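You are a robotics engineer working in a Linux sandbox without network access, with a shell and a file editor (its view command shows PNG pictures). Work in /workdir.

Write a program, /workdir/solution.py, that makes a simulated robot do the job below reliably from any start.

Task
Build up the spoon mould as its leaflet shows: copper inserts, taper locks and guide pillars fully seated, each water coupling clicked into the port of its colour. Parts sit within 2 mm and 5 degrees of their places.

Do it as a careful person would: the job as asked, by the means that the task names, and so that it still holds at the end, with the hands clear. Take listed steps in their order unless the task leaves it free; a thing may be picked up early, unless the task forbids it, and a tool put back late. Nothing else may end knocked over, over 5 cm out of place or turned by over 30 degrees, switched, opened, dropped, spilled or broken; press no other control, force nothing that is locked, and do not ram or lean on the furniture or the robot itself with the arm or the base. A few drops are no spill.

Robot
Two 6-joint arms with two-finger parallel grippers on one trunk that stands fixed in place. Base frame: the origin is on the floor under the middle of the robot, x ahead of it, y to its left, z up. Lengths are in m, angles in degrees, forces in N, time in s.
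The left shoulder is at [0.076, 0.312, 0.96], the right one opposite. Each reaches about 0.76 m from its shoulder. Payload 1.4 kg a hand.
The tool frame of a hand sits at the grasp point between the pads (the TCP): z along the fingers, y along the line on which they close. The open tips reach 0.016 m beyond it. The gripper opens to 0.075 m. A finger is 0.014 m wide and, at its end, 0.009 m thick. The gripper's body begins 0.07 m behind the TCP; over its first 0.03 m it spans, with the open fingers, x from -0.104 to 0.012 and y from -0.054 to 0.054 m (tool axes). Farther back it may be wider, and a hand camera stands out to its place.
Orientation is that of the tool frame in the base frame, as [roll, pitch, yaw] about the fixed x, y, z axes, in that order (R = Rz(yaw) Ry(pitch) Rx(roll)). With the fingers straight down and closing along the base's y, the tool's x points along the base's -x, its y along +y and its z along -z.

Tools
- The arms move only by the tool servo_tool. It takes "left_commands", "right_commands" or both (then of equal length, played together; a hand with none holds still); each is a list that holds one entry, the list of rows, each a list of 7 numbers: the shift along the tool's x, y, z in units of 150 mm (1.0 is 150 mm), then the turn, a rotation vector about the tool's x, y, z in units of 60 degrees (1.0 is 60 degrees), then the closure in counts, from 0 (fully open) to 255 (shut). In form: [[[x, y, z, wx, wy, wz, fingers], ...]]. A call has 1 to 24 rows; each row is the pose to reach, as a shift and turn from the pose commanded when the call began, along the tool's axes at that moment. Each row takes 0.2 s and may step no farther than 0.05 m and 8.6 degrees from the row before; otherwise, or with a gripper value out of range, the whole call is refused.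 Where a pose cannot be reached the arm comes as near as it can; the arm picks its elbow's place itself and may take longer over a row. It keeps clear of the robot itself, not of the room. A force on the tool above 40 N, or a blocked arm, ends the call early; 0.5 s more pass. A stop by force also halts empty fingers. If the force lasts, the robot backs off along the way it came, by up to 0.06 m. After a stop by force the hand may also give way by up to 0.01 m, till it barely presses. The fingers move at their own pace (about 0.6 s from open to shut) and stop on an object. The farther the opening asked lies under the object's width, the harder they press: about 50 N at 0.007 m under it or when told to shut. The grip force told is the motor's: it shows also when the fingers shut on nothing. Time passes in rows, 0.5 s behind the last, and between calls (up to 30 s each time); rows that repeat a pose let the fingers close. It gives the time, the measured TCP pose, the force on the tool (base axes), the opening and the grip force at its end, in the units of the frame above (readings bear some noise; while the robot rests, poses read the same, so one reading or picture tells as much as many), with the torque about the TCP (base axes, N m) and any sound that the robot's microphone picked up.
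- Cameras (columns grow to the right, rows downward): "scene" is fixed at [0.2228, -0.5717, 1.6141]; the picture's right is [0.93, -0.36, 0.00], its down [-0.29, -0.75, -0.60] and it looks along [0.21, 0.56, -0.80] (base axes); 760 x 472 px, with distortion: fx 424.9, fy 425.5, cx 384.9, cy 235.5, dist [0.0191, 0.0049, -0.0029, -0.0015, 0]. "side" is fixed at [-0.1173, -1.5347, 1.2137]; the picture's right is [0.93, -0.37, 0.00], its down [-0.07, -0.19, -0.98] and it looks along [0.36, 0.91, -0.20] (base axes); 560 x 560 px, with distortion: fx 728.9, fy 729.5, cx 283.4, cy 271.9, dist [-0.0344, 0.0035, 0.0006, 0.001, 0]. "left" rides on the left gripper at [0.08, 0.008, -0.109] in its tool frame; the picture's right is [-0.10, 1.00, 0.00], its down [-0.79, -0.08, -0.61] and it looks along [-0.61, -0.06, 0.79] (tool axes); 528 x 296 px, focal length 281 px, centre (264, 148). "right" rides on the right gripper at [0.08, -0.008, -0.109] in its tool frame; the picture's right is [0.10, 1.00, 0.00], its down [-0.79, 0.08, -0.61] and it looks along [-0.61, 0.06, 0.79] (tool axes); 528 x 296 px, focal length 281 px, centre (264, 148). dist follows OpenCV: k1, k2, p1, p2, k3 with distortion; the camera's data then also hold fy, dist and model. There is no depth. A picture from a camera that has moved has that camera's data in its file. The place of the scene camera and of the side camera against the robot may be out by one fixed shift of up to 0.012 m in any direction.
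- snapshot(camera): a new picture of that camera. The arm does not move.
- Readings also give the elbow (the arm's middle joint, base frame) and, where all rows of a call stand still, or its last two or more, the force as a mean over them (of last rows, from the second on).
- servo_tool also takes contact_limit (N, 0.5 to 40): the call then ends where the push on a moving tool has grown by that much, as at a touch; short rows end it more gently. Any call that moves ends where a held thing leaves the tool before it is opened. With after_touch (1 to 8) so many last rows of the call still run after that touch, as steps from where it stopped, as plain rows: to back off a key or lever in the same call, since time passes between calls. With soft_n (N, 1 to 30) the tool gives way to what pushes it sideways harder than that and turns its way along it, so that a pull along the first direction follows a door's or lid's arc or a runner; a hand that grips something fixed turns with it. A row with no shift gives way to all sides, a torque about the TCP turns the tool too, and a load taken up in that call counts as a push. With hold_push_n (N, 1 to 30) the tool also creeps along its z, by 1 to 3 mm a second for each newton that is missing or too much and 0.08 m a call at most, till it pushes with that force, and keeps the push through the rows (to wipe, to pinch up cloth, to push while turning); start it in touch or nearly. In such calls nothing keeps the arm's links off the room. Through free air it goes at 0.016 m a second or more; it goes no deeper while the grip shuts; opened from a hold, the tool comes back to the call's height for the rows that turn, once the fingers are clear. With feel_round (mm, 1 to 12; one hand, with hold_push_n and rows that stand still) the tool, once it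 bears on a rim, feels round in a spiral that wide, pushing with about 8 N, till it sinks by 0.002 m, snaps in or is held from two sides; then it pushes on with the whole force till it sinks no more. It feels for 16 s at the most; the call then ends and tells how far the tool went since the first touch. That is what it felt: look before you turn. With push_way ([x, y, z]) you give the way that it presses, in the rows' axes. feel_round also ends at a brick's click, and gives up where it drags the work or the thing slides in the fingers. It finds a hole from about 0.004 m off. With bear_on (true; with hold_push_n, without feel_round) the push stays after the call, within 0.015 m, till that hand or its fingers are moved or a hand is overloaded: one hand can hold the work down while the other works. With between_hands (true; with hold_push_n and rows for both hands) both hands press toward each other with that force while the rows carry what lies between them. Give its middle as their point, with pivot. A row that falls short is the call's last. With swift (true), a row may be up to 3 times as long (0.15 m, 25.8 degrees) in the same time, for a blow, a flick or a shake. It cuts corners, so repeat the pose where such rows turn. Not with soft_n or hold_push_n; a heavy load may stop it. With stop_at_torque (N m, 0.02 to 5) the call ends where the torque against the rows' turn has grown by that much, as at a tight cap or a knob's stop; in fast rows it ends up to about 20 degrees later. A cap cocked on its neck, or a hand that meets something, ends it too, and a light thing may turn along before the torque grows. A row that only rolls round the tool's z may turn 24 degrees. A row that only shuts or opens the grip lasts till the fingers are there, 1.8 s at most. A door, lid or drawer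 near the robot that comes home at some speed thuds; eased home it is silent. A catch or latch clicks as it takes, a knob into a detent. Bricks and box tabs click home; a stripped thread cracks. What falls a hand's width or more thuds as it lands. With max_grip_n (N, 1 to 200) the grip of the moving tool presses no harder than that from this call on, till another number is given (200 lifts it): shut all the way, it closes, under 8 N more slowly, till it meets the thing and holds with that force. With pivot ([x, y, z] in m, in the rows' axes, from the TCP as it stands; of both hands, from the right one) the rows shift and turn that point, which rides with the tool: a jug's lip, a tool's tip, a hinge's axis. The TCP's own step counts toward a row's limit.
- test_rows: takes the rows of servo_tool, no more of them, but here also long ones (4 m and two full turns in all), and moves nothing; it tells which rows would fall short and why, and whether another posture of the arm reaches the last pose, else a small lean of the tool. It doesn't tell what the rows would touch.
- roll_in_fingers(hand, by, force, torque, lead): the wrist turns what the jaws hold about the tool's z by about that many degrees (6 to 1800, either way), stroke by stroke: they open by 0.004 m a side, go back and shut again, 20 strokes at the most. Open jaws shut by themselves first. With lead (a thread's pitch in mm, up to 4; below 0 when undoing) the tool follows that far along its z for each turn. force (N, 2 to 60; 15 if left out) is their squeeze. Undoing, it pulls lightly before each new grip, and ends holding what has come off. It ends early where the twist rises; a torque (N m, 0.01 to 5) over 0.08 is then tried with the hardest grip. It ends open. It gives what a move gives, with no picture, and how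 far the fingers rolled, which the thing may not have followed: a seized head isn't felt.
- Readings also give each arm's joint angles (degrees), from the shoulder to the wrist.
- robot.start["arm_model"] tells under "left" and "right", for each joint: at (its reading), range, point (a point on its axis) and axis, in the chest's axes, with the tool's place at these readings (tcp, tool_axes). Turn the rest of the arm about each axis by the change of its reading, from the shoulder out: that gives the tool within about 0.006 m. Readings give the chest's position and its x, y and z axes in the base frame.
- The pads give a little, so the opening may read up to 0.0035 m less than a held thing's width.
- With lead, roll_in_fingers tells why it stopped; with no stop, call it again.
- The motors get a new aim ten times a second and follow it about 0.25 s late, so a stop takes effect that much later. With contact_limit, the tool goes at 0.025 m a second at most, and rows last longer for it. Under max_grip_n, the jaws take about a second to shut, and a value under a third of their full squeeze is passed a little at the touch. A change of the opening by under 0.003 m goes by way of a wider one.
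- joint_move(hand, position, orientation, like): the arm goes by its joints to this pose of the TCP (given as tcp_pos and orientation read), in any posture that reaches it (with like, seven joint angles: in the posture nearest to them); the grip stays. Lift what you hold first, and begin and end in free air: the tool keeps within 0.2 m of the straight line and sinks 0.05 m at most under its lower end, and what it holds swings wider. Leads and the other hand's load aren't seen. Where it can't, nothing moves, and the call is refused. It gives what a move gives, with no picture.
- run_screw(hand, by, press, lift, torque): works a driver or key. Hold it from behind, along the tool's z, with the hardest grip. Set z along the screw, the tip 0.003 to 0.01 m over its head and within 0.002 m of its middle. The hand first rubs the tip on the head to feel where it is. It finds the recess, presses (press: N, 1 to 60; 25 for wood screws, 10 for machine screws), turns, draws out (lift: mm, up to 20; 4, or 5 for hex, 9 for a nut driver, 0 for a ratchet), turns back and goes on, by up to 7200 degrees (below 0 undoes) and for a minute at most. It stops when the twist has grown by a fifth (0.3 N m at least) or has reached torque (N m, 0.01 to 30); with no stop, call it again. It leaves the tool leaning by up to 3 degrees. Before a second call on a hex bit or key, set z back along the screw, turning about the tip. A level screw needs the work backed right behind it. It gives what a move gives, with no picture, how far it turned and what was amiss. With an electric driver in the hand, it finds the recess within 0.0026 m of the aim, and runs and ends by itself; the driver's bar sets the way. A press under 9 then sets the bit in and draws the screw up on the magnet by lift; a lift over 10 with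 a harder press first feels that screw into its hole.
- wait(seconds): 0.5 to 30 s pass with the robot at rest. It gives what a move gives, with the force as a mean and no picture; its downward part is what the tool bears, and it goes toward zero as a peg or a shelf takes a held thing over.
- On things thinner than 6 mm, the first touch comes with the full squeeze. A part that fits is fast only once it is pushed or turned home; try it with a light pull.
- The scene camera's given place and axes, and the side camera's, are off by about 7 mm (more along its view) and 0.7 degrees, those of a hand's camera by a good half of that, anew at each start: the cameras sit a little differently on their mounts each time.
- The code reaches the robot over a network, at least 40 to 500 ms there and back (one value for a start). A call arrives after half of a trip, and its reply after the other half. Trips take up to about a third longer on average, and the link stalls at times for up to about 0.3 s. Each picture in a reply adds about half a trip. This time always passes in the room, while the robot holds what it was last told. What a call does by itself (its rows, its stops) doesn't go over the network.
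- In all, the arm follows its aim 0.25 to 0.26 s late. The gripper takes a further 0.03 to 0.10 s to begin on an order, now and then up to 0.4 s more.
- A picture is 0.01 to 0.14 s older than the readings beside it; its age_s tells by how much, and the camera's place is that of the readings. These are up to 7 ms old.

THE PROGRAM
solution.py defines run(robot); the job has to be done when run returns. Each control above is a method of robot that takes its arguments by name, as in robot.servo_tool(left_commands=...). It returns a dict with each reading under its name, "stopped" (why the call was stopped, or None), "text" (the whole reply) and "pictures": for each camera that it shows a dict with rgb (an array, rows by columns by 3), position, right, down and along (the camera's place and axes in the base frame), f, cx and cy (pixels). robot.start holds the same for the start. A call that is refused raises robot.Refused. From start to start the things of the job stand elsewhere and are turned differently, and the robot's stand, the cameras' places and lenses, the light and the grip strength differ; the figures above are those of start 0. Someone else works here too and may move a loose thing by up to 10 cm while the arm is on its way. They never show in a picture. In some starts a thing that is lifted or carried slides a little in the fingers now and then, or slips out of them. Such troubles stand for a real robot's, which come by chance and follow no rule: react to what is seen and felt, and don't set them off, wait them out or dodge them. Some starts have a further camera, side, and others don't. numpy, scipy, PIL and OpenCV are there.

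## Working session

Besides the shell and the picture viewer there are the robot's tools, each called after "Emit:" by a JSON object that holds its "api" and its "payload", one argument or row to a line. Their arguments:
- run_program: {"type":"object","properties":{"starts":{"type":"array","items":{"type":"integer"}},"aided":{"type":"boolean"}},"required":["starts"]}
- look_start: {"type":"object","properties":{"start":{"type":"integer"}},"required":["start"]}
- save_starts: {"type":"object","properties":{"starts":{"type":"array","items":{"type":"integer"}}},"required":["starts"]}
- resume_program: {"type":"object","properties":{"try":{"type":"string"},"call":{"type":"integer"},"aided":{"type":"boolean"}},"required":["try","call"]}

Start 0 reads:
time_s: 0.0
left_tcp_pos: [0.2438, 0.4838, 0.9702]
left_orientation: [179.8, -0.9, -179.3]
left_ft_force: [0.2, -0.8, 0.7]
left_ft_torque: [0.05, 0.0, 0.0]
left_gripper_width: 0.0748
left_grasp_force: 0.1
left_joint angles: [-38.6, 5.2, 0.0, 101.6, 73.8, 90.7, -37.8]
left_elbow: [0.0951, 0.326, 1.2238]
right_tcp_pos: [0.2735, -0.4389, 0.9693]
right_orientation: [-179.6, -1.9, 179.1]
right_ft_force: [0.7, 0.3, 1.1]
right_ft_torque: [-0.05, 0.07, 0.0]
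right_gripper_width: 0.075
right_grasp_force: 0.1
right_joint angles: [-27.8, 5.9, 0.0, 101.1, 74.4, 91.2, -26.9]
right_elbow: [0.1019, -0.3193, 1.2235]
chest position: [-0.0001, -0.0, 0.9599]
chest axes: [[1.0, 0.0, 0.0], [0.0, 1.0, 0.0], [0.0, 0.0, 1.0]]
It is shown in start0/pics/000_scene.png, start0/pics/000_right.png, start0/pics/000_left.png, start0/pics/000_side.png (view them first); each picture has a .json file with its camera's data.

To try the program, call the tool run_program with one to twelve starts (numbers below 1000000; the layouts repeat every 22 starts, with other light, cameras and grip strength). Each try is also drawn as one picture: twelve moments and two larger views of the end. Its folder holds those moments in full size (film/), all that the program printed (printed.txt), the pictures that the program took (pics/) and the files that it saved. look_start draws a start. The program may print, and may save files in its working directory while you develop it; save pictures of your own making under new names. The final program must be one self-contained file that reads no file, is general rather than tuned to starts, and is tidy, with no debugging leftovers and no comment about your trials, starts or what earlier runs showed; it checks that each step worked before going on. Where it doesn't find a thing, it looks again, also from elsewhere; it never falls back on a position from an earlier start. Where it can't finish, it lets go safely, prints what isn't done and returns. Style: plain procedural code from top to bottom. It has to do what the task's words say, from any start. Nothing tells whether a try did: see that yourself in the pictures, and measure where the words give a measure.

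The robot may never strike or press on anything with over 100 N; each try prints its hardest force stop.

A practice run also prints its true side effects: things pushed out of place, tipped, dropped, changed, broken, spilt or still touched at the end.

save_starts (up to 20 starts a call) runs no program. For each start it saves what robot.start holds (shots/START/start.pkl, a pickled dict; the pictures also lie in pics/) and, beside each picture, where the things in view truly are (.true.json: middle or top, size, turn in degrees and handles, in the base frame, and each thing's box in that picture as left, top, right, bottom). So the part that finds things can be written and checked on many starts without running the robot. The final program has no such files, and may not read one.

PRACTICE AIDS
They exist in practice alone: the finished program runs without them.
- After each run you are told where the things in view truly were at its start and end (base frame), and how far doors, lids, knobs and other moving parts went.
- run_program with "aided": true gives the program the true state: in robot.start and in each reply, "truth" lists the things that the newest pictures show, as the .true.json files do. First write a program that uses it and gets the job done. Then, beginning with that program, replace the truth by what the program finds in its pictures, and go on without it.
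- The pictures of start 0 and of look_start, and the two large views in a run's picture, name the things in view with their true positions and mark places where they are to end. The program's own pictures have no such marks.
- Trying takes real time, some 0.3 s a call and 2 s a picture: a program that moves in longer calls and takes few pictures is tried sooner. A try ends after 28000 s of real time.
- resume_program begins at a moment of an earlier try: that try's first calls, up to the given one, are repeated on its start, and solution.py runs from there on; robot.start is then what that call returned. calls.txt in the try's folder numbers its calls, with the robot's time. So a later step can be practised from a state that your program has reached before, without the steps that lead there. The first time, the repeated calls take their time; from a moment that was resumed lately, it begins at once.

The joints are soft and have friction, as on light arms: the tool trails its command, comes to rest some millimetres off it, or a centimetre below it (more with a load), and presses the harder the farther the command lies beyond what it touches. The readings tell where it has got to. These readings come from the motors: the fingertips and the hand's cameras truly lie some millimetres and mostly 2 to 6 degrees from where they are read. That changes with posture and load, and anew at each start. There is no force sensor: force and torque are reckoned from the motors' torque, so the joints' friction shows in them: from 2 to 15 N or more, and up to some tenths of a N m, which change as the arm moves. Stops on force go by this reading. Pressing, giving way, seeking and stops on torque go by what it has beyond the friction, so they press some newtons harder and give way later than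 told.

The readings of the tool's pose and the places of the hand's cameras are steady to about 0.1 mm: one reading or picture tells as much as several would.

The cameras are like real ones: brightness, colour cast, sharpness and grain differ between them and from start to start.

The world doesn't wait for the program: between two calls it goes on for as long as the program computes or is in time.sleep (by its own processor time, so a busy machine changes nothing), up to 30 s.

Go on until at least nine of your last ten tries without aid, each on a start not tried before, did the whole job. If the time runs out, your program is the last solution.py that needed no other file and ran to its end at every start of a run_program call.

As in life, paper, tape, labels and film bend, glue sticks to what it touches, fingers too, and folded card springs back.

```bash
cd /workdir; ls -laR . | head -50; cat start0/pics/*.json; nproc; free -g; python3 -c "import cv2, numpy, scipy; print(cv2.__version__, numpy.__version__, scipy.__version__)"
```

```text
.:
total 16
drwxr-xr-x  4 agent agent 4096 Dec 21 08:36 .
drwxr-xr-x 22 root  root  4096 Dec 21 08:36 ..
drwxr-xr-x  2 agent agent 4096 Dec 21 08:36 pics
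drwxr-xr-x  3 agent agent 4096 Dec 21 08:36 start0

./pics:
total 8
drwxr-xr-x 2 agent agent 4096 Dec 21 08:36 .
drwxr-xr-x 4 agent agent 4096 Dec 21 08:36 ..

./start0:
total 12
drwxr-xr-x 3 agent agent 4096 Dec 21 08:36 .
drwxr-xr-x 4 agent agent 4096 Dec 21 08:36 ..
drwxr-xr-x 2 agent agent 4096 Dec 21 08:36 pics

./start0/pics:
total 1300
drwxr-xr-x 2 agent agent   4096 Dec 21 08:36 .
drwxr-xr-x 3 agent agent   4096 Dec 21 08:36 ..
-rw-r--r-- 1 agent agent    198 Jan  1  1970 000_left.json
-rw-r--r-- 1 agent agent 185860 Jan  1  1970 000_left.png
-rw-r--r-- 1 agent agent    200 Jan  1  1970 000_right.json
-rw-r--r-- 1 agent agent 211528 Jan  1  1970 000_right.png
-rw-r--r-- 1 agent agent    278 Jan  1  1970 000_scene.json
-rw-r--r-- 1 agent agent 501959 Jan  1  1970 000_scene.png
-rw-r--r-- 1 agent agent    277 Jan  1  1970 000_side.json
-rw-r--r-- 1 agent agent 400434 Jan  1  1970 000_side.png
{"position": [0.1648, 0.491, 1.0803], "right": [0.0845, 0.9964, 0.0006], "down": [0.7984, -0.0681, 0.5982], "along": [0.5961, -0.0501, -0.8014], "f": 281.4, "cx": 264.0, "cy": 148.0, "age_s": 0.046}{"position": [0.1982, -0.4451, 1.0817], "right": [-0.0823, 0.9966, -0.0047], "down": [0.8087, 0.0695, 0.5842], "along": [0.5825, 0.0442, -0.8116], "f": 281.4, "cx": 264.0, "cy": 148.0, "age_s": 0.037}{"position": [0.2228, -0.5717, 1.6141], "right": [0.9332, -0.3593, 0.0], "down": [-0.2885, -0.7492, -0.5962], "along": [0.2142, 0.5564, -0.8028], "f": 424.9, "cx": 384.9, "cy": 235.5, "fy": 425.5, "dist": [0.0191, 0.0049, -0.0029, -0.0015, 0], "model": "radial", "age_s": 0.045}{"position": [-0.1173, -1.5347, 1.2137], "right": [0.9289, -0.3702, 0.0], "down": [-0.0746, -0.1872, -0.9795], "along": [0.3626, 0.9099, -0.2015], "f": 728.9, "cx": 283.4, "cy": 271.9, "fy": 729.5, "dist": [-0.0344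, 0.0035, 0.0006, 0.001, 0], "model": "radial", "age_s": 0.052}2
               total        used        free      shared  buff/cache   available
Mem:               3           0           3           0           0           3
Swap:              0           0           0
4.12.0 2.3.5 1.16.1
```

View /workdir/start0/pics/000_scene.png

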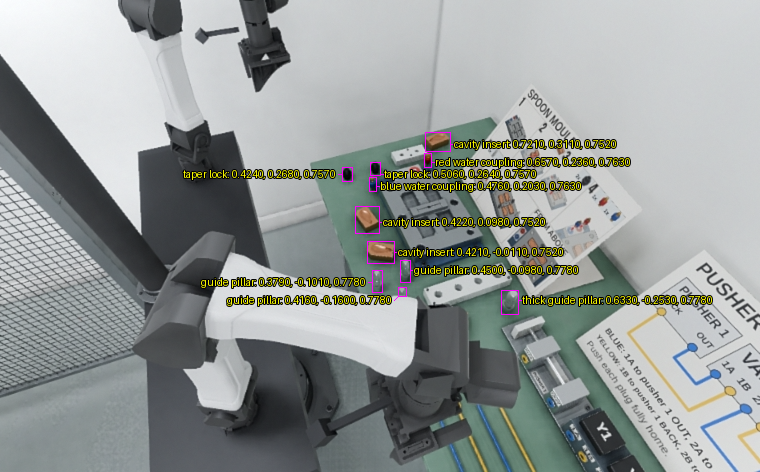

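View /workdir/start0/pics/000_right.png

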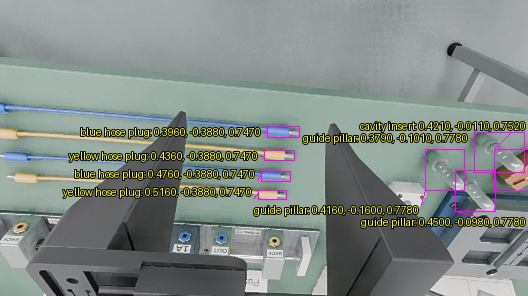

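View /workdir/start0/pics/000_left.png

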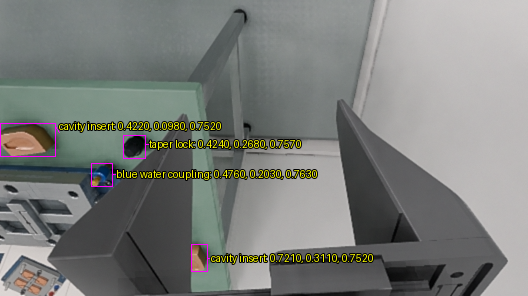

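View /workdir/start0/pics/000_side.png

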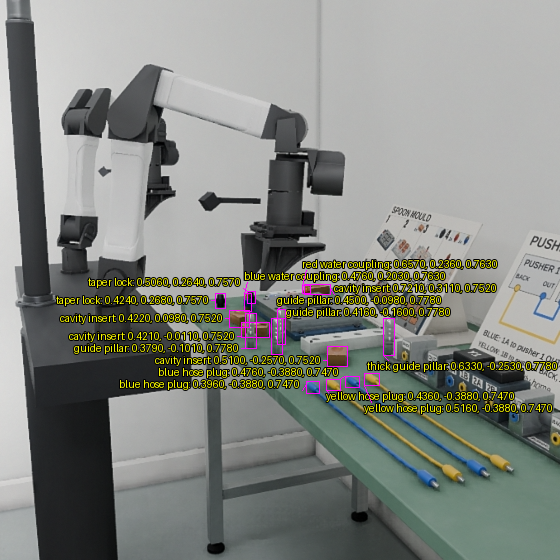

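Emit:
{"api": "save_starts", "payload": {
  "starts": [0,1,2,3,4,5,6,7,8,9,10,11,12,13,14,15,16,17,18,19]
}}

```text
shots/0: start.pkl, pics/000_scene.true.json, pics/000_right.true.json, pics/000_left.true.json, pics/000_side.true.json
shots/1: start.pkl, pics/000_scene.true.json, pics/000_right.true.json, pics/000_left.true.json, pics/000_side.true.json
shots/2: start.pkl, pics/000_scene.true.json, pics/000_right.true.json, pics/000_left.true.json, pics/000_side.true.json
shots/3: start.pkl, pics/000_scene.true.json, pics/000_right.true.json, pics/000_left.true.json, pics/000_side.true.json
shots/4: start.pkl, pics/000_scene.true.json, pics/000_right.true.json, pics/000_left.true.json, pics/000_side.true.json
shots/5: start.pkl, pics/000_scene.true.json, pics/000_right.true.json, pics/000_left.true.json, pics/000_side.true.json
shots/6: start.pkl, pics/000_scene.true.json, pics/000_right.true.json, pics/000_left.true.json, pics/000_side.true.json
shots/7: start.pkl, pics/000_scene.true.json, pics/000_right.true.json, pics/000_left.true.json, pics/000_side.true.json
shots/8: start.pkl, pics/000_scene.true.json, pics/000_right.true.json, pics/000_left.true.json, pics/000_side.true.json
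shots/9: start.pkl, pics/000_scene.true.json, pics/000_right.true.json, pics/000_left.true.json, pics/000_side.true.json
shots/10: start.pkl, pics/000_scene.true.json, pics/000_right.true.json, pics/000_left.true.json, pics/000_side.true.json
shots/11: start.pkl, pics/000_scene.true.json, pics/000_right.true.json, pics/000_left.true.json, pics/000_side.true.json
shots/12: start.pkl, pics/000_scene.true.json, pics/000_right.true.json, pics/000_left.true.json, pics/000_side.true.json
shots/13: start.pkl, pics/000_scene.true.json, pics/000_right.true.json, pics/000_left.true.json, pics/000_side.true.json
shots/14: start.pkl, pics/000_scene.true.json, pics/000_right.true.json, pics/000_left.true.json, pics/000_side.true.json
shots/15: start.pkl, pics/000_scene.true.json, pics/000_right.true.json, pics/000_left.true.json, pics/000_side.true.json
shots/16: start.pkl, pics/000_scene.true.json, pics/000_right.true.json, pics/000_left.true.json, pics/000_side.true.json
shots/17: start.pkl, pics/000_scene.true.json, pics/000_right.true.json, pics/000_left.true.json, pics/000_side.true.json
shots/18: start.pkl, pics/000_scene.true.json, pics/000_right.true.json, pics/000_left.true.json, pics/000_side.true.json
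shots/19: start.pkl, pics/000_scene.true.json, pics/000_right.true.json, pics/000_left.true.json, pics/000_side.true.json
```

Emit:
{"api": "look_start", "payload": {
  "start": 1
}}

```text
time_s: 0.0
left_tcp_pos: [0.2694, 0.0613, 0.9754]
left_orientation: [179.7, 1.5, 179.1]
left_ft_force: [-0.3, -0.7, 0.6]
left_ft_torque: [-0.01, -0.01, -0.05]
left_gripper_width: 0.0749
left_grasp_force: 0.1
left_joint angles: [44.0, 15.9, 0.0, 87.1, 76.0, 91.2, 43.1]
left_elbow: [0.1265, 0.2334, 1.2133]
right_tcp_pos: [0.293, -0.1664, 1.0099]
right_orientation: [-179.5, 1.1, -179.0]
right_ft_force: [0.1, 0.2, 0.5]
right_ft_torque: [-0.01, 0.0, 0.01]
right_gripper_width: 0.0751
right_grasp_force: 0.1
right_joint angles: [26.4, 7.4, 0.0, 89.7, 82.1, 90.9, 25.4]
right_elbow: [0.1077, -0.2777, 1.2239]
chest position: [0.0, 0.0, 0.9598]
chest axes: [[1.0, 0.0, 0.0], [0.0, 1.0, 0.0], [0.0, 0.0, 1.0]]
pictures: runs/002_start1/pics/000_scene.png, runs/002_start1/pics/000_right.png, runs/002_start1/pics/000_left.png, runs/002_start1/pics/000_side.png
```

```bash
cd /workdir; ls -R shots/0; cat shots/0/pics/000_scene.true.json; echo; python3 -c "
import pickle
s=pickle.load(open('shots/0/start.pkl','rb'))
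for k,v in s.items():
    if k=='pictures':
        for c,p in v.items(): print(c,{a:(b.shape if a=='rgb' else b) for a,b in p.items()})
    else: print(k,':',v)
"
```

```text
shots/0:
pics
start.pkl

shots/0/pics:
000_left.json
000_left.png
000_left.true.json
000_right.json
000_right.png
000_right.true.json
000_scene.json
000_scene.png
000_scene.true.json
000_side.json
000_side.png
000_side.true.json
{"time_s": 0.0, "things": [{"name": "cavity insert", "centre": [0.721, 0.311, 0.752], "size": [0.062, 0.038, 0.024], "yaw": 8.0, "tilt": 0, "foot_top_z": [0.74, 0.764], "box": [425, 132, 450, 151]}, {"name": "cavity insert", "centre": [0.422, 0.098, 0.752], "size": [0.062, 0.038, 0.024], "yaw": 101.0, "tilt": 0, "foot_top_z": [0.74, 0.764], "box": [355, 206, 379, 233]}, {"name": "cavity insert", "centre": [0.421, -0.011, 0.752], "size": [0.062, 0.038, 0.024], "yaw": 151.0, "tilt": 0, "foot_top_z": [0.74, 0.764], "box": [367, 241, 394, 263]}, {"name": "cavity insert", "centre": [0.51, -0.257, 0.752], "size": [0.062, 0.038, 0.024], "yaw": 62.0, "tilt": 0, "foot_top_z": [0.74, 0.764]}, {"name": "guide pillar", "centre": [0.379, -0.101, 0.778], "size": [0.022, 0.022, 0.076], "yaw": -5.0, "tilt": 0, "foot_top_z": [0.74, 0.816], "box": [372, 270, 382, 292]}, {"name": "guide pillar", "centre": [0.416, -0.16, 0.778], "size": [0.022, 0.022, 0.076], "yaw": -19.0, "tilt": 0, "foot_top_z": [0.74, 0.816], "box": [398, 287, 406, 296]}, {"name": "guide pillar", "centre": [0.45, -0.098, 0.778], "size": [0.022, 0.022, 0.076], "yaw": -113.0, "tilt": 0, "foot_top_z": [0.74, 0.816], "box": [400, 260, 410, 282]}, {"name": "thick guide pillar", "centre": [0.633, -0.253, 0.778], "size": [0.026, 0.026, 0.076], "yaw": 47.0, "tilt": 0, "foot_top_z": [0.74, 0.816], "box": [501, 290, 518, 314]}, {"name":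 "taper lock", "centre": [0.506, 0.264, 0.757], "size": [0.027, 0.027, 0.035], "yaw": 145.0, "tilt": 0, "foot_top_z": [0.74, 0.775], "box": [370, 162, 380, 175]}, {"name": "taper lock", "centre": [0.424, 0.268, 0.757], "size": [0.027, 0.027, 0.035], "yaw": 79.0, "tilt": 0, "foot_top_z": [0.74, 0.775], "box": [342, 167, 352, 181]}, {"name": "blue water coupling", "centre": [0.476, 0.203, 0.763], "size": [0.02, 0.02, 0.046], "yaw": -105.0, "tilt": 0, "foot_top_z": [0.74, 0.786], "box": [369, 177, 376, 191]}, {"name": "red water coupling", "centre": [0.657, 0.236, 0.763], "size": [0.02, 0.02, 0.046], "yaw": -169.0, "tilt": 0, "foot_top_z": [0.74, 0.786], "box": [424, 153, 431, 167]}, {"name": "blue hose plug", "centre": [0.396, -0.388, 0.747], "size": [0.014, 0.014, 0.044], "yaw": 180.0, "tilt": 90, "foot_top_z": [0.739, 0.755]}, {"name": "yellow hose plug", "centre": [0.436, -0.388, 0.747], "size": [0.014, 0.014, 0.044], "yaw": 180.0, "tilt": 90, "foot_top_z": [0.739, 0.755]}, {"name": "blue hose plug", "centre": [0.476, -0.388, 0.747], "size": [0.014, 0.014, 0.044], "yaw": 180.0, "tilt": 90, "foot_top_z": [0.739, 0.755]}, {"name": "yellow hose plug", "centre": [0.516, -0.388, 0.747], "size": [0.014, 0.014, 0.044], "yaw": 180.0, "tilt": 90, "foot_top_z": [0.739, 0.755]}]}
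stopped : None
text : time_s: 0.0
left_tcp_pos: [0.2438, 0.4838, 0.9702]
left_orientation: [179.8, -0.9, -179.3]
left_ft_force: [0.2, -0.8, 0.7]
left_ft_torque: [0.05, 0.0, 0.0]
left_gripper_width: 0.0748
left_grasp_force: 0.1
left_joint angles: [-38.6, 5.2, 0.0, 101.6, 73.8, 90.7, -37.8]
left_elbow: [0.0951, 0.326, 1.2238]
right_tcp_pos: [0.2735, -0.4389, 0.9693]
right_orientation: [-179.6, -1.9, 179.1]
right_ft_force: [0.7, 0.3, 1.1]
right_ft_torque: [-0.05, 0.07, 0.0]
right_gripper_width: 0.075
right_grasp_force: 0.1
right_joint angles: [-27.8, 5.9, 0.0, 101.1, 74.4, 91.2, -26.9]
right_elbow: [0.1019, -0.3193, 1.2235]
chest position: [-0.0001, -0.0, 0.9599]
chest axes: [[1.0, 0.0, 0.0], [0.0, 1.0, 0.0], [0.0, 0.0, 1.0]]
time_s : 0.0
left_tcp_pos : [0.2438, 0.4838, 0.9702]
left_orientation : [179.8, -0.9, -179.3]
left_ft_force : [0.2, -0.8, 0.7]
left_ft_torque : [0.05, 0.0, 0.0]
left_gripper_width : 0.0748
left_grasp_force : 0.1
left_joint angles : [-38.6, 5.2, 0.0, 101.6, 73.8, 90.7, -37.8]
left_elbow : [0.0951, 0.326, 1.2238]
right_tcp_pos : [0.2735, -0.4389, 0.9693]
right_orientation : [-179.6, -1.9, 179.1]
right_ft_force : [0.7, 0.3, 1.1]
right_ft_torque : [-0.05, 0.07, 0.0]
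right_gripper_width : 0.075
right_grasp_force : 0.1
right_joint angles : [-27.8, 5.9, 0.0, 101.1, 74.4, 91.2, -26.9]
right_elbow : [0.1019, -0.3193, 1.2235]
chest position : [-0.0001, -0.0, 0.9599]
chest axes : [[1.0, 0.0, 0.0], [0.0, 1.0, 0.0], [0.0, 0.0, 1.0]]
scene {'position': array([ 0.2228, -0.5717,  1.6141]), 'right': array([ 0.9332, -0.3593,  0.    ]), 'down': array([-0.2885, -0.7492, -0.5962]), 'along': array([ 0.2142,  0.5564, -0.8028]), 'f': 424.9, 'cx': 384.9, 'cy': 235.5, 'fy': 425.5, 'dist': array([ 0.0191,  0.0049, -0.0029, -0.0015,  0.    ]), 'model': 'radial', 'age_s': 0.045, 'rgb': (472, 760, 3)}
right {'position': array([ 0.1982, -0.4451,  1.0817]), 'right': array([-0.0823,  0.9966, -0.0047]), 'down': array([0.8087, 0.0695, 0.5842]), 'along': array([ 0.5825,  0.0442, -0.8116]), 'f': 281.4, 'cx': 264.0, 'cy': 148.0, 'age_s': 0.037, 'rgb': (296, 528, 3)}
left {'position': array([0.1648, 0.491 , 1.0803]), 'right': array([8.450e-02, 9.964e-01, 6.000e-04]), 'down': array([ 0.7984, -0.0681,  0.5982]), 'along': array([ 0.5961, -0.0501, -0.8014]), 'f': 281.4, 'cx': 264.0, 'cy': 148.0, 'age_s': 0.046, 'rgb': (296, 528, 3)}
side {'position': array([-0.1173, -1.5347,  1.2137]), 'right': array([ 0.9289, -0.3702,  0.    ]), 'down': array([-0.0746, -0.1872, -0.9795]), 'along': array([ 0.3626,  0.9099, -0.2015]), 'f': 728.9, 'cx': 283.4, 'cy': 271.9, 'fy': 729.5, 'dist': array([-0.0344,  0.0035,  0.0006,  0.001 ,  0.    ]), 'model': 'radial', 'age_s': 0.052, 'rgb': (560, 560, 3)}
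arm_model : {'left': {'at': [-38.55, 5.16, 0.0, 101.62, 73.81, 90.74, -37.8], 'range': [[-148.0, 173.0], [-88.0, 118.0], [0.0, 0.0], [2.0, 175.0], [-88.0, 88.0], [2.0, 178.0], [-118.0, 118.0]], 'point': [[0.06, 0.3, -0.0409], [0.0757, 0.3124, 0.0], [0.0757, 0.3124, 0.0], [0.0942, 0.3272, 0.2629], [0.2912, 0.4842, 0.2496], [0.3215, 0.5084, 0.1752], [0.29, 0.4839, 0.1403]], 'axis': [[0.0, 0.0, -1.0], [-0.6232, 0.782, 0.0], [0.0, 0.0, 0.0], [-0.6232, 0.782, 0.0], [-0.6232, 0.782, 0.0], [0.782, 0.6232, -0.0105], [0.0163, -0.0036, 0.9999]], 'slides': [False, False, False, False, False, False, False], 'tcp': [0.2439, 0.4838, 0.0101], 'tool_axes': [[-0.9998, -0.0131, 0.0162], [-0.013, 0.9999, 0.0038], [-0.0163, 0.0036, -0.9999]]}, 'right': {'at': [-27.78, 5.94, 0.0, 101.15, 74.43, 91.19, -26.89], 'range': [[-148.0, 173.0], [-88.0, 118.0], [0.0, 0.0], [2.0, 175.0], [-88.0, 88.0], [2.0, 178.0], [-118.0, 118.0]], 'point': [[0.06, -0.3, -0.0409], [0.0777, -0.3093, 0.0], [0.0777, -0.3093, 0.0], [0.1019, -0.322, 0.2626], [0.3247, -0.4394, 0.2479], [0.3579, -0.4569, 0.1729], [0.3218, -0.4387, 0.1387]], 'axis': [[0.0, 0.0, 1.0], [0.4661, 0.8848, 0.0], [0.0, 0.0, 0.0], [0.4661, 0.8848, 0.0], [0.4661, 0.8848, 0.0], [-0.8844, 0.4659, 0.0264], [-0.0331, -0.006, -0.9994]], 'slides': [False, False, False, False, False, False, False], 'tcp': [0.2735, -0.4388, 0.0092], 'tool_axes': [[-0.9993, 0.0153, 0.033], [0.0151, 0.9999, -0.0065], [-0.0331, -0.006, -0.9994]]}}
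```

View /workdir/runs/002_start1/pics/000_scene.png

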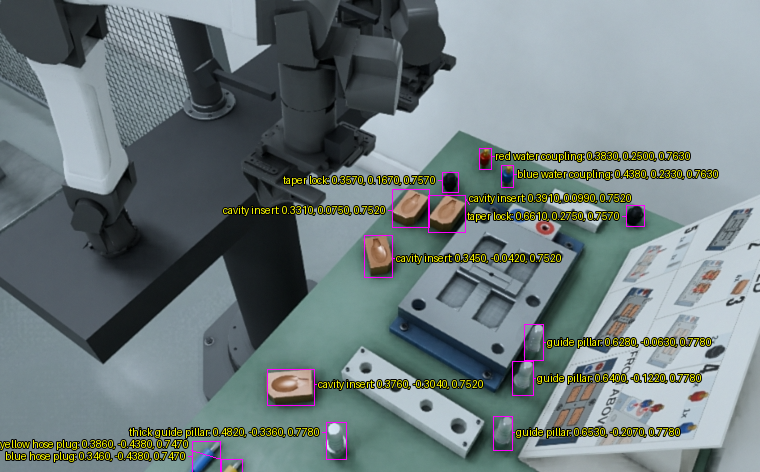

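```bash
cd /workdir; mkdir -p v; cat > mont.py <<'E'
import pickle,cv2,numpy as np,sys
for g in range(0,20,6):
    ims=[]
    for i in range(g,min(g+6,20)):
        s=pickle.load(open(f'shots/{i}/start.pkl','rb'))
        p=s['pictures']['scene']
        im=p['rgb'][:,:,::-1].copy()
        print(i,list(s['pictures']),im.shape,p['position'],p['along'],p['f'],s['pictures']['left']['rgb'].shape,s['pictures']['left']['f'],s['left_tcp_pos'],s['right_tcp_pos'])
        im=cv2.resize(im,(760,472))
        cv2.putText(im,str(i),(10,30),0,1,(0,0,255),2)
        ims.append(im)
    while len(ims)<6: ims.append(ims[0]*0)
    cv2.imwrite(f'v/m{g}.png',np.vstack([np.hstack(ims[k:k+2]) for k in (0,2,4)]))
E
python3 mont.py
```

```text
0 ['scene', 'right', 'left', 'side'] (472, 760, 3) [ 0.2228 -0.5717  1.6141] [ 0.2142  0.5564 -0.8028] 424.9 (296, 528, 3) 281.4 [0.2438, 0.4838, 0.9702] [0.2735, -0.4389, 0.9693]
1 ['scene', 'right', 'left', 'side'] (472, 760, 3) [ 0.7135 -0.5627  1.5744] [-0.3553  0.5266 -0.7723] 615.8 (296, 528, 3) 281.4 [0.2694, 0.0613, 0.9754] [0.293, -0.1664, 1.0099]
2 ['scene', 'right', 'left', 'side'] (472, 760, 3) [ 0.4906 -0.638   1.5873] [-0.0868  0.6223 -0.7779] 589.1 (296, 528, 3) 281.4 [0.2969, 0.1516, 0.9965] [0.2681, -0.4508, 0.9715]
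3 ['scene', 'right', 'left', 'side'] (472, 760, 3) [0.5033 0.5272 1.6114] [-0.0861 -0.5671 -0.8191] 503.5 (296, 528, 3) 281.4 [0.3045, 0.1424, 1.007] [0.3188, -0.0928, 0.9746]
4 ['scene', 'right', 'left', 'side'] (472, 760, 3) [ 0.4389 -0.7297  1.4817] [ 0.0152  0.7576 -0.6525] 570.5 (296, 528, 3) 281.4 [0.2554, 0.4687, 0.9715] [0.2672, -0.4521, 1.0146]
5 ['scene', 'right', 'left', 'side'] (472, 760, 3) [0.6003 0.5589 1.5468] [-0.2533 -0.5495 -0.7962] 484.0 (296, 528, 3) 281.4 [0.3124, 0.1316, 0.9741] [0.2687, -0.4448, 0.993]
6 ['scene', 'right', 'left', 'side'] (472, 760, 3) [ 0.0954 -0.4323  1.6745] [ 0.3071  0.3867 -0.8696] 453.9 (296, 528, 3) 281.4 [0.2608, 0.4701, 0.9705] [0.2663, -0.4554, 0.9709]
7 ['scene', 'right', 'left', 'side'] (472, 760, 3) [0.675  0.5577 1.5567] [-0.2531 -0.5469 -0.798 ] 582.8 (296, 528, 3) 281.4 [0.3422, 0.2002, 0.9735] [0.3199, -0.104, 0.9748]
8 ['scene', 'right', 'left', 'side'] (472, 760, 3) [0.5377 0.5717 1.5112] [-0.151  -0.6169 -0.7724] 501.5 (296, 528, 3) 281.4 [0.3007, 0.1412, 1.0156] [0.2801, -0.4409, 1.0152]
9 ['scene', 'right', 'left', 'side'] (472, 760, 3) [ 0.7167 -0.9475  1.5672] [-0.274   0.7508 -0.6011] 631.5 (296, 528, 3) 281.4 [0.2652, 0.0587, 0.9754] [0.3263, -0.2298, 0.9722]
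10 ['scene', 'right', 'left', 'side'] (472, 760, 3) [ 0.6477 -0.69    1.5218] [-0.2285  0.6782 -0.6984] 629.3 (296, 528, 3) 281.4 [0.3007, 0.1421, 0.9745] [0.2521, -0.4701, 0.9712]
11 ['scene', 'right', 'left', 'side'] (472, 760, 3) [ 0.537  -0.7199  1.4668] [-0.128   0.7408 -0.6594] 573.4 (296, 528, 3) 281.4 [0.2523, 0.4724, 0.9708] [0.2694, -0.455, 0.9701]
12 ['scene', 'right', 'left', 'side'] (472, 760, 3) [0.7695 0.4797 1.5576] [-0.4059 -0.4025 -0.8205] 487.5 (296, 528, 3) 281.4 [0.3318, 0.2183, 0.9735] [0.3144, -0.1146, 0.9741]
13 ['scene', 'right', 'left', 'side'] (472, 760, 3) [0.0099 0.6615 1.3288] [ 0.4117 -0.7305 -0.5449] 594.2 (296, 528, 3) 281.4 [0.3022, 0.1421, 0.9741] [0.3127, -0.1183, 0.9737]
14 ['scene', 'right', 'left', 'side'] (472, 760, 3) [0.0789 0.4368 1.6717] [ 0.3069 -0.4182 -0.8549] 419.3 (296, 528, 3) 281.4 [0.2636, 0.4648, 0.9703] [0.2649, -0.4614, 0.9707]
15 ['scene', 'right', 'left', 'side'] (472, 760, 3) [0.5157 0.6276 1.386 ] [-0.1192 -0.8009 -0.5868] 625.8 (296, 528, 3) 281.4 [0.259, 0.0794, 0.9999] [0.2939, -0.1486, 0.9746]
16 ['scene', 'right', 'left', 'side'] (472, 760, 3) [ 0.6254 -0.6291  1.374 ] [-0.3033  0.7113 -0.6341] 518.2 (296, 528, 3) 281.4 [0.3041, 0.1341, 0.9745] [0.2941, -0.1545, 1.02]
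17 ['scene', 'right', 'left', 'side'] (472, 760, 3) [0.5561 0.4877 1.5844] [-0.1999 -0.4645 -0.8627] 631.5 (296, 528, 3) 281.4 [0.3059, 0.1288, 0.9746] [0.3176, -0.1111, 0.9753]
18 ['scene', 'right', 'left', 'side'] (472, 760, 3) [0.7615 0.6345 1.5256] [-0.3251 -0.5418 -0.7751] 484.3 (296, 528, 3) 281.4 [0.3072, 0.2499, 0.9729] [0.293, -0.4149, 0.9696]
19 ['scene', 'right', 'left', 'side'] (472, 760, 3) [ 0.5833 -0.5822  1.6329] [-0.1991  0.5772 -0.792 ] 610.3 (296, 528, 3) 281.4 [0.3409, 0.1986, 0.9738] [0.2831, -0.4229, 0.9962]
```

View /workdir/v/m0.png

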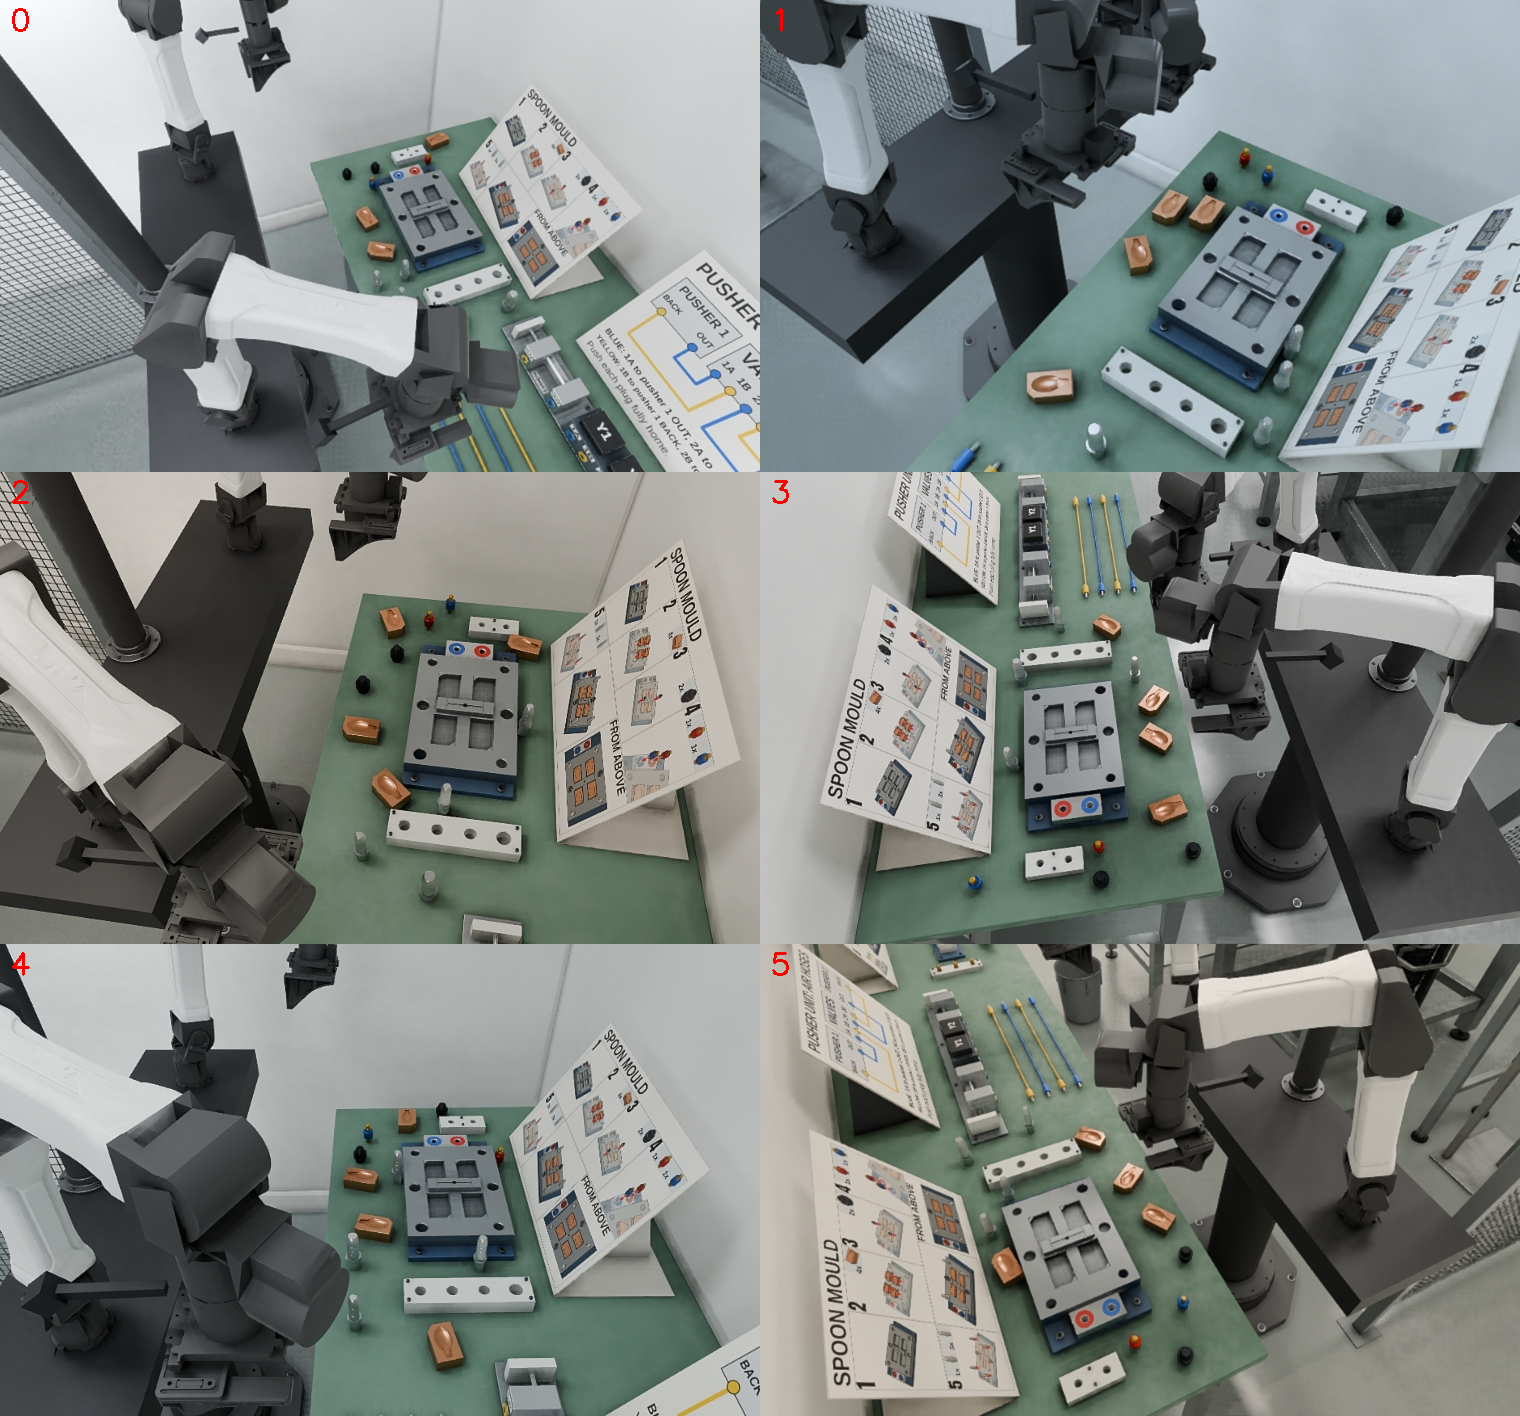

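View /workdir/v/m6.png

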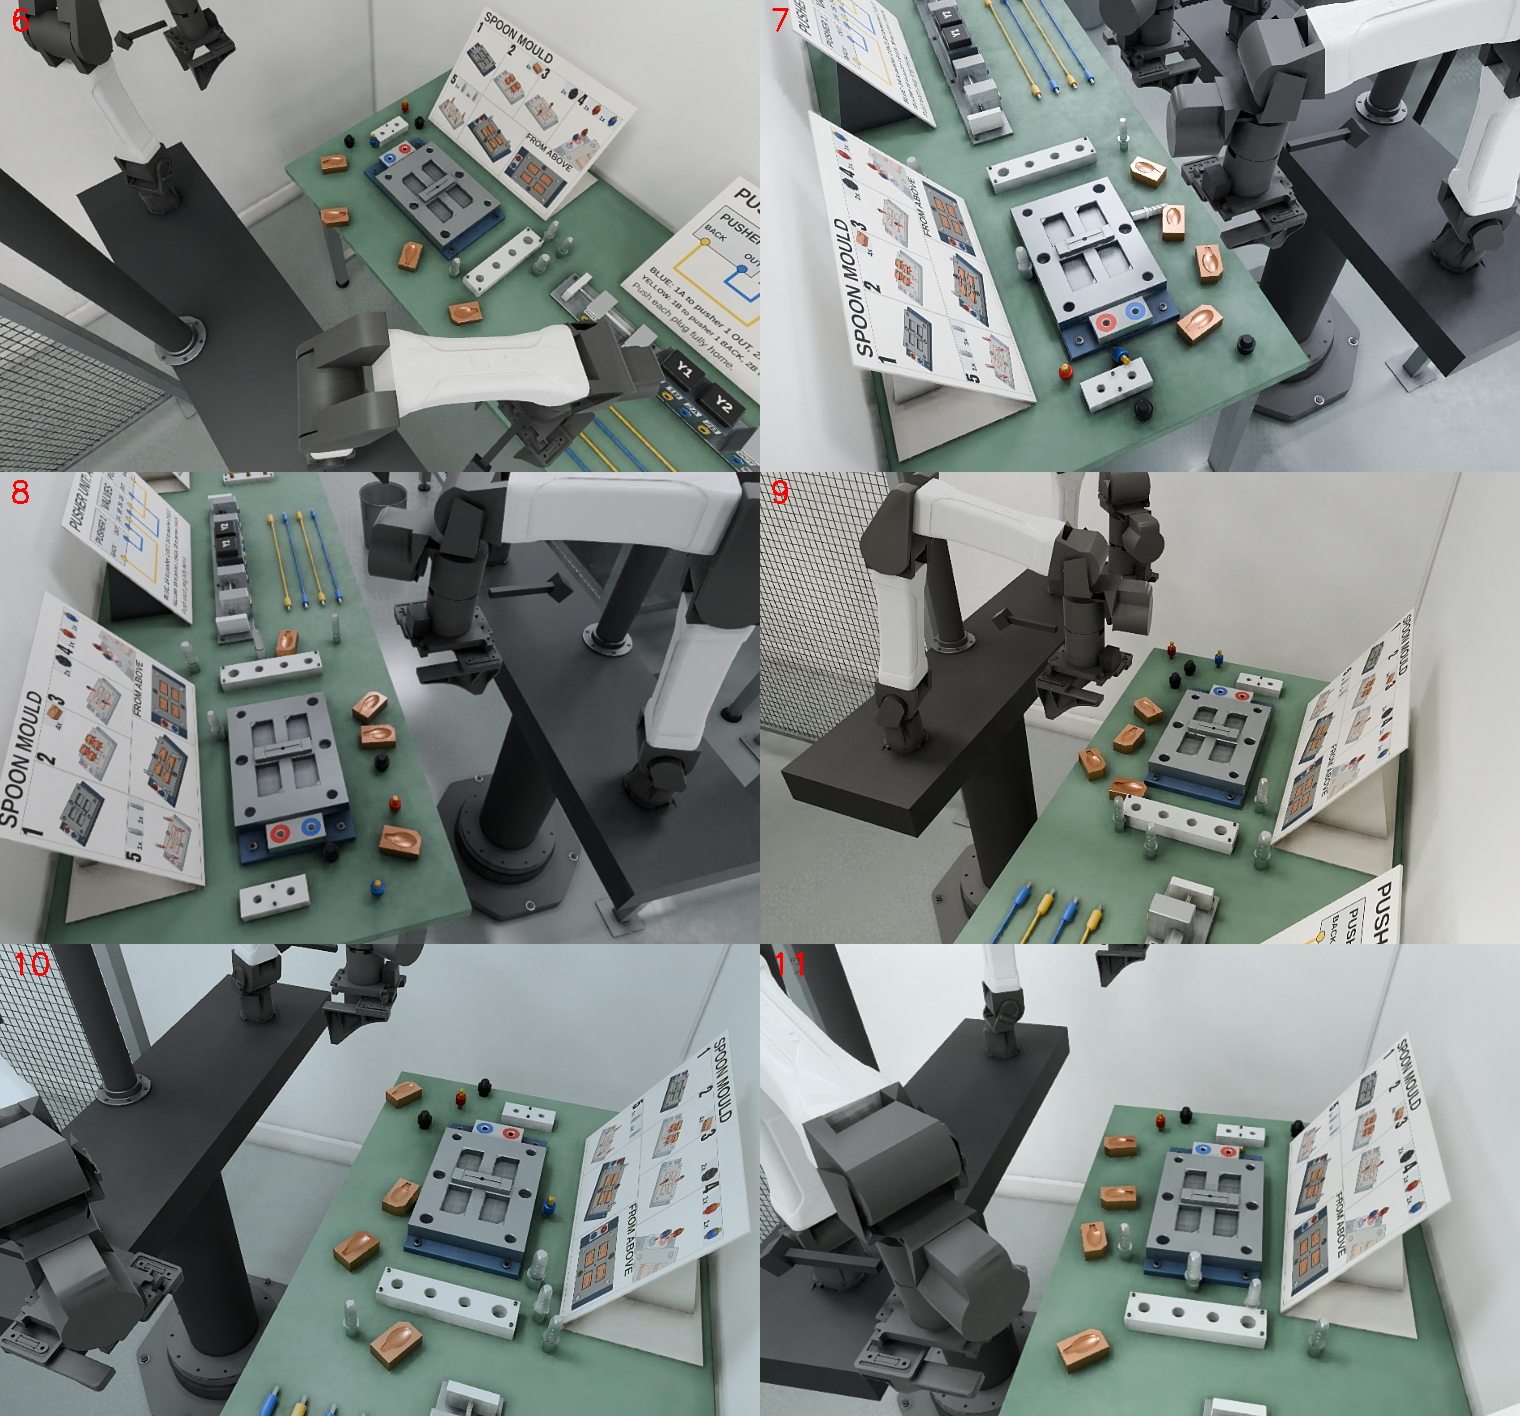

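View /workdir/v/m12.png

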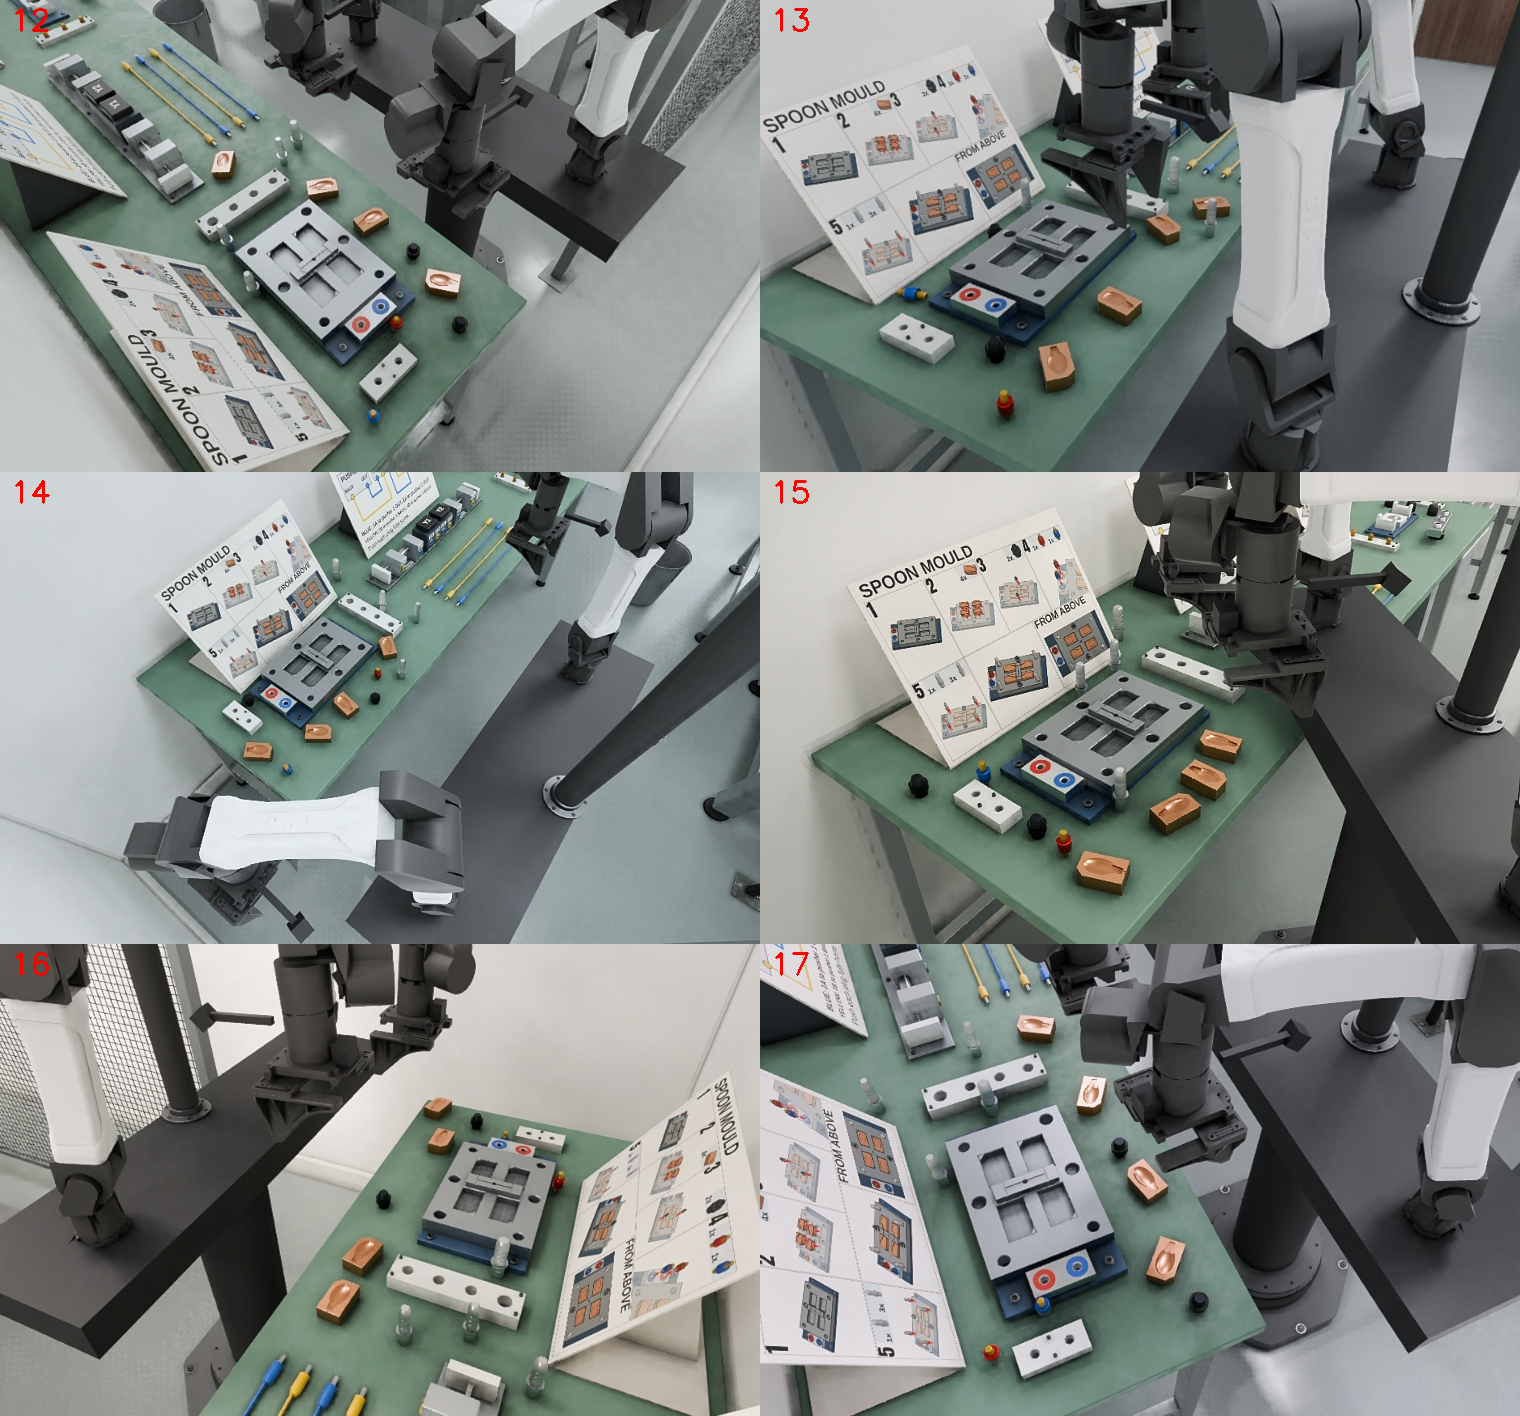

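Emit:
{"api": "save_starts", "payload": {
  "starts": [20,21,22,23,29,35,44,51,57]
}}

```text
shots/20: start.pkl, pics/000_scene.true.json, pics/000_right.true.json, pics/000_left.true.json, pics/000_side.true.json
shots/21: start.pkl, pics/000_scene.true.json, pics/000_right.true.json, pics/000_left.true.json, pics/000_side.true.json
shots/22: start.pkl, pics/000_scene.true.json, pics/000_right.true.json, pics/000_left.true.json, pics/000_side.true.json
shots/23: start.pkl, pics/000_scene.true.json, pics/000_right.true.json, pics/000_left.true.json, pics/000_side.true.json
shots/29: start.pkl, pics/000_scene.true.json, pics/000_right.true.json, pics/000_left.true.json, pics/000_side.true.json
shots/35: start.pkl, pics/000_scene.true.json, pics/000_right.true.json, pics/000_left.true.json, pics/000_side.true.json
shots/44: start.pkl, pics/000_scene.true.json, pics/000_right.true.json, pics/000_left.true.json, pics/000_side.true.json
shots/51: start.pkl, pics/000_scene.true.json, pics/000_right.true.json, pics/000_left.true.json, pics/000_side.true.json
shots/57: start.pkl, pics/000_scene.true.json, pics/000_right.true.json, pics/000_left.true.json, pics/000_side.true.json
```

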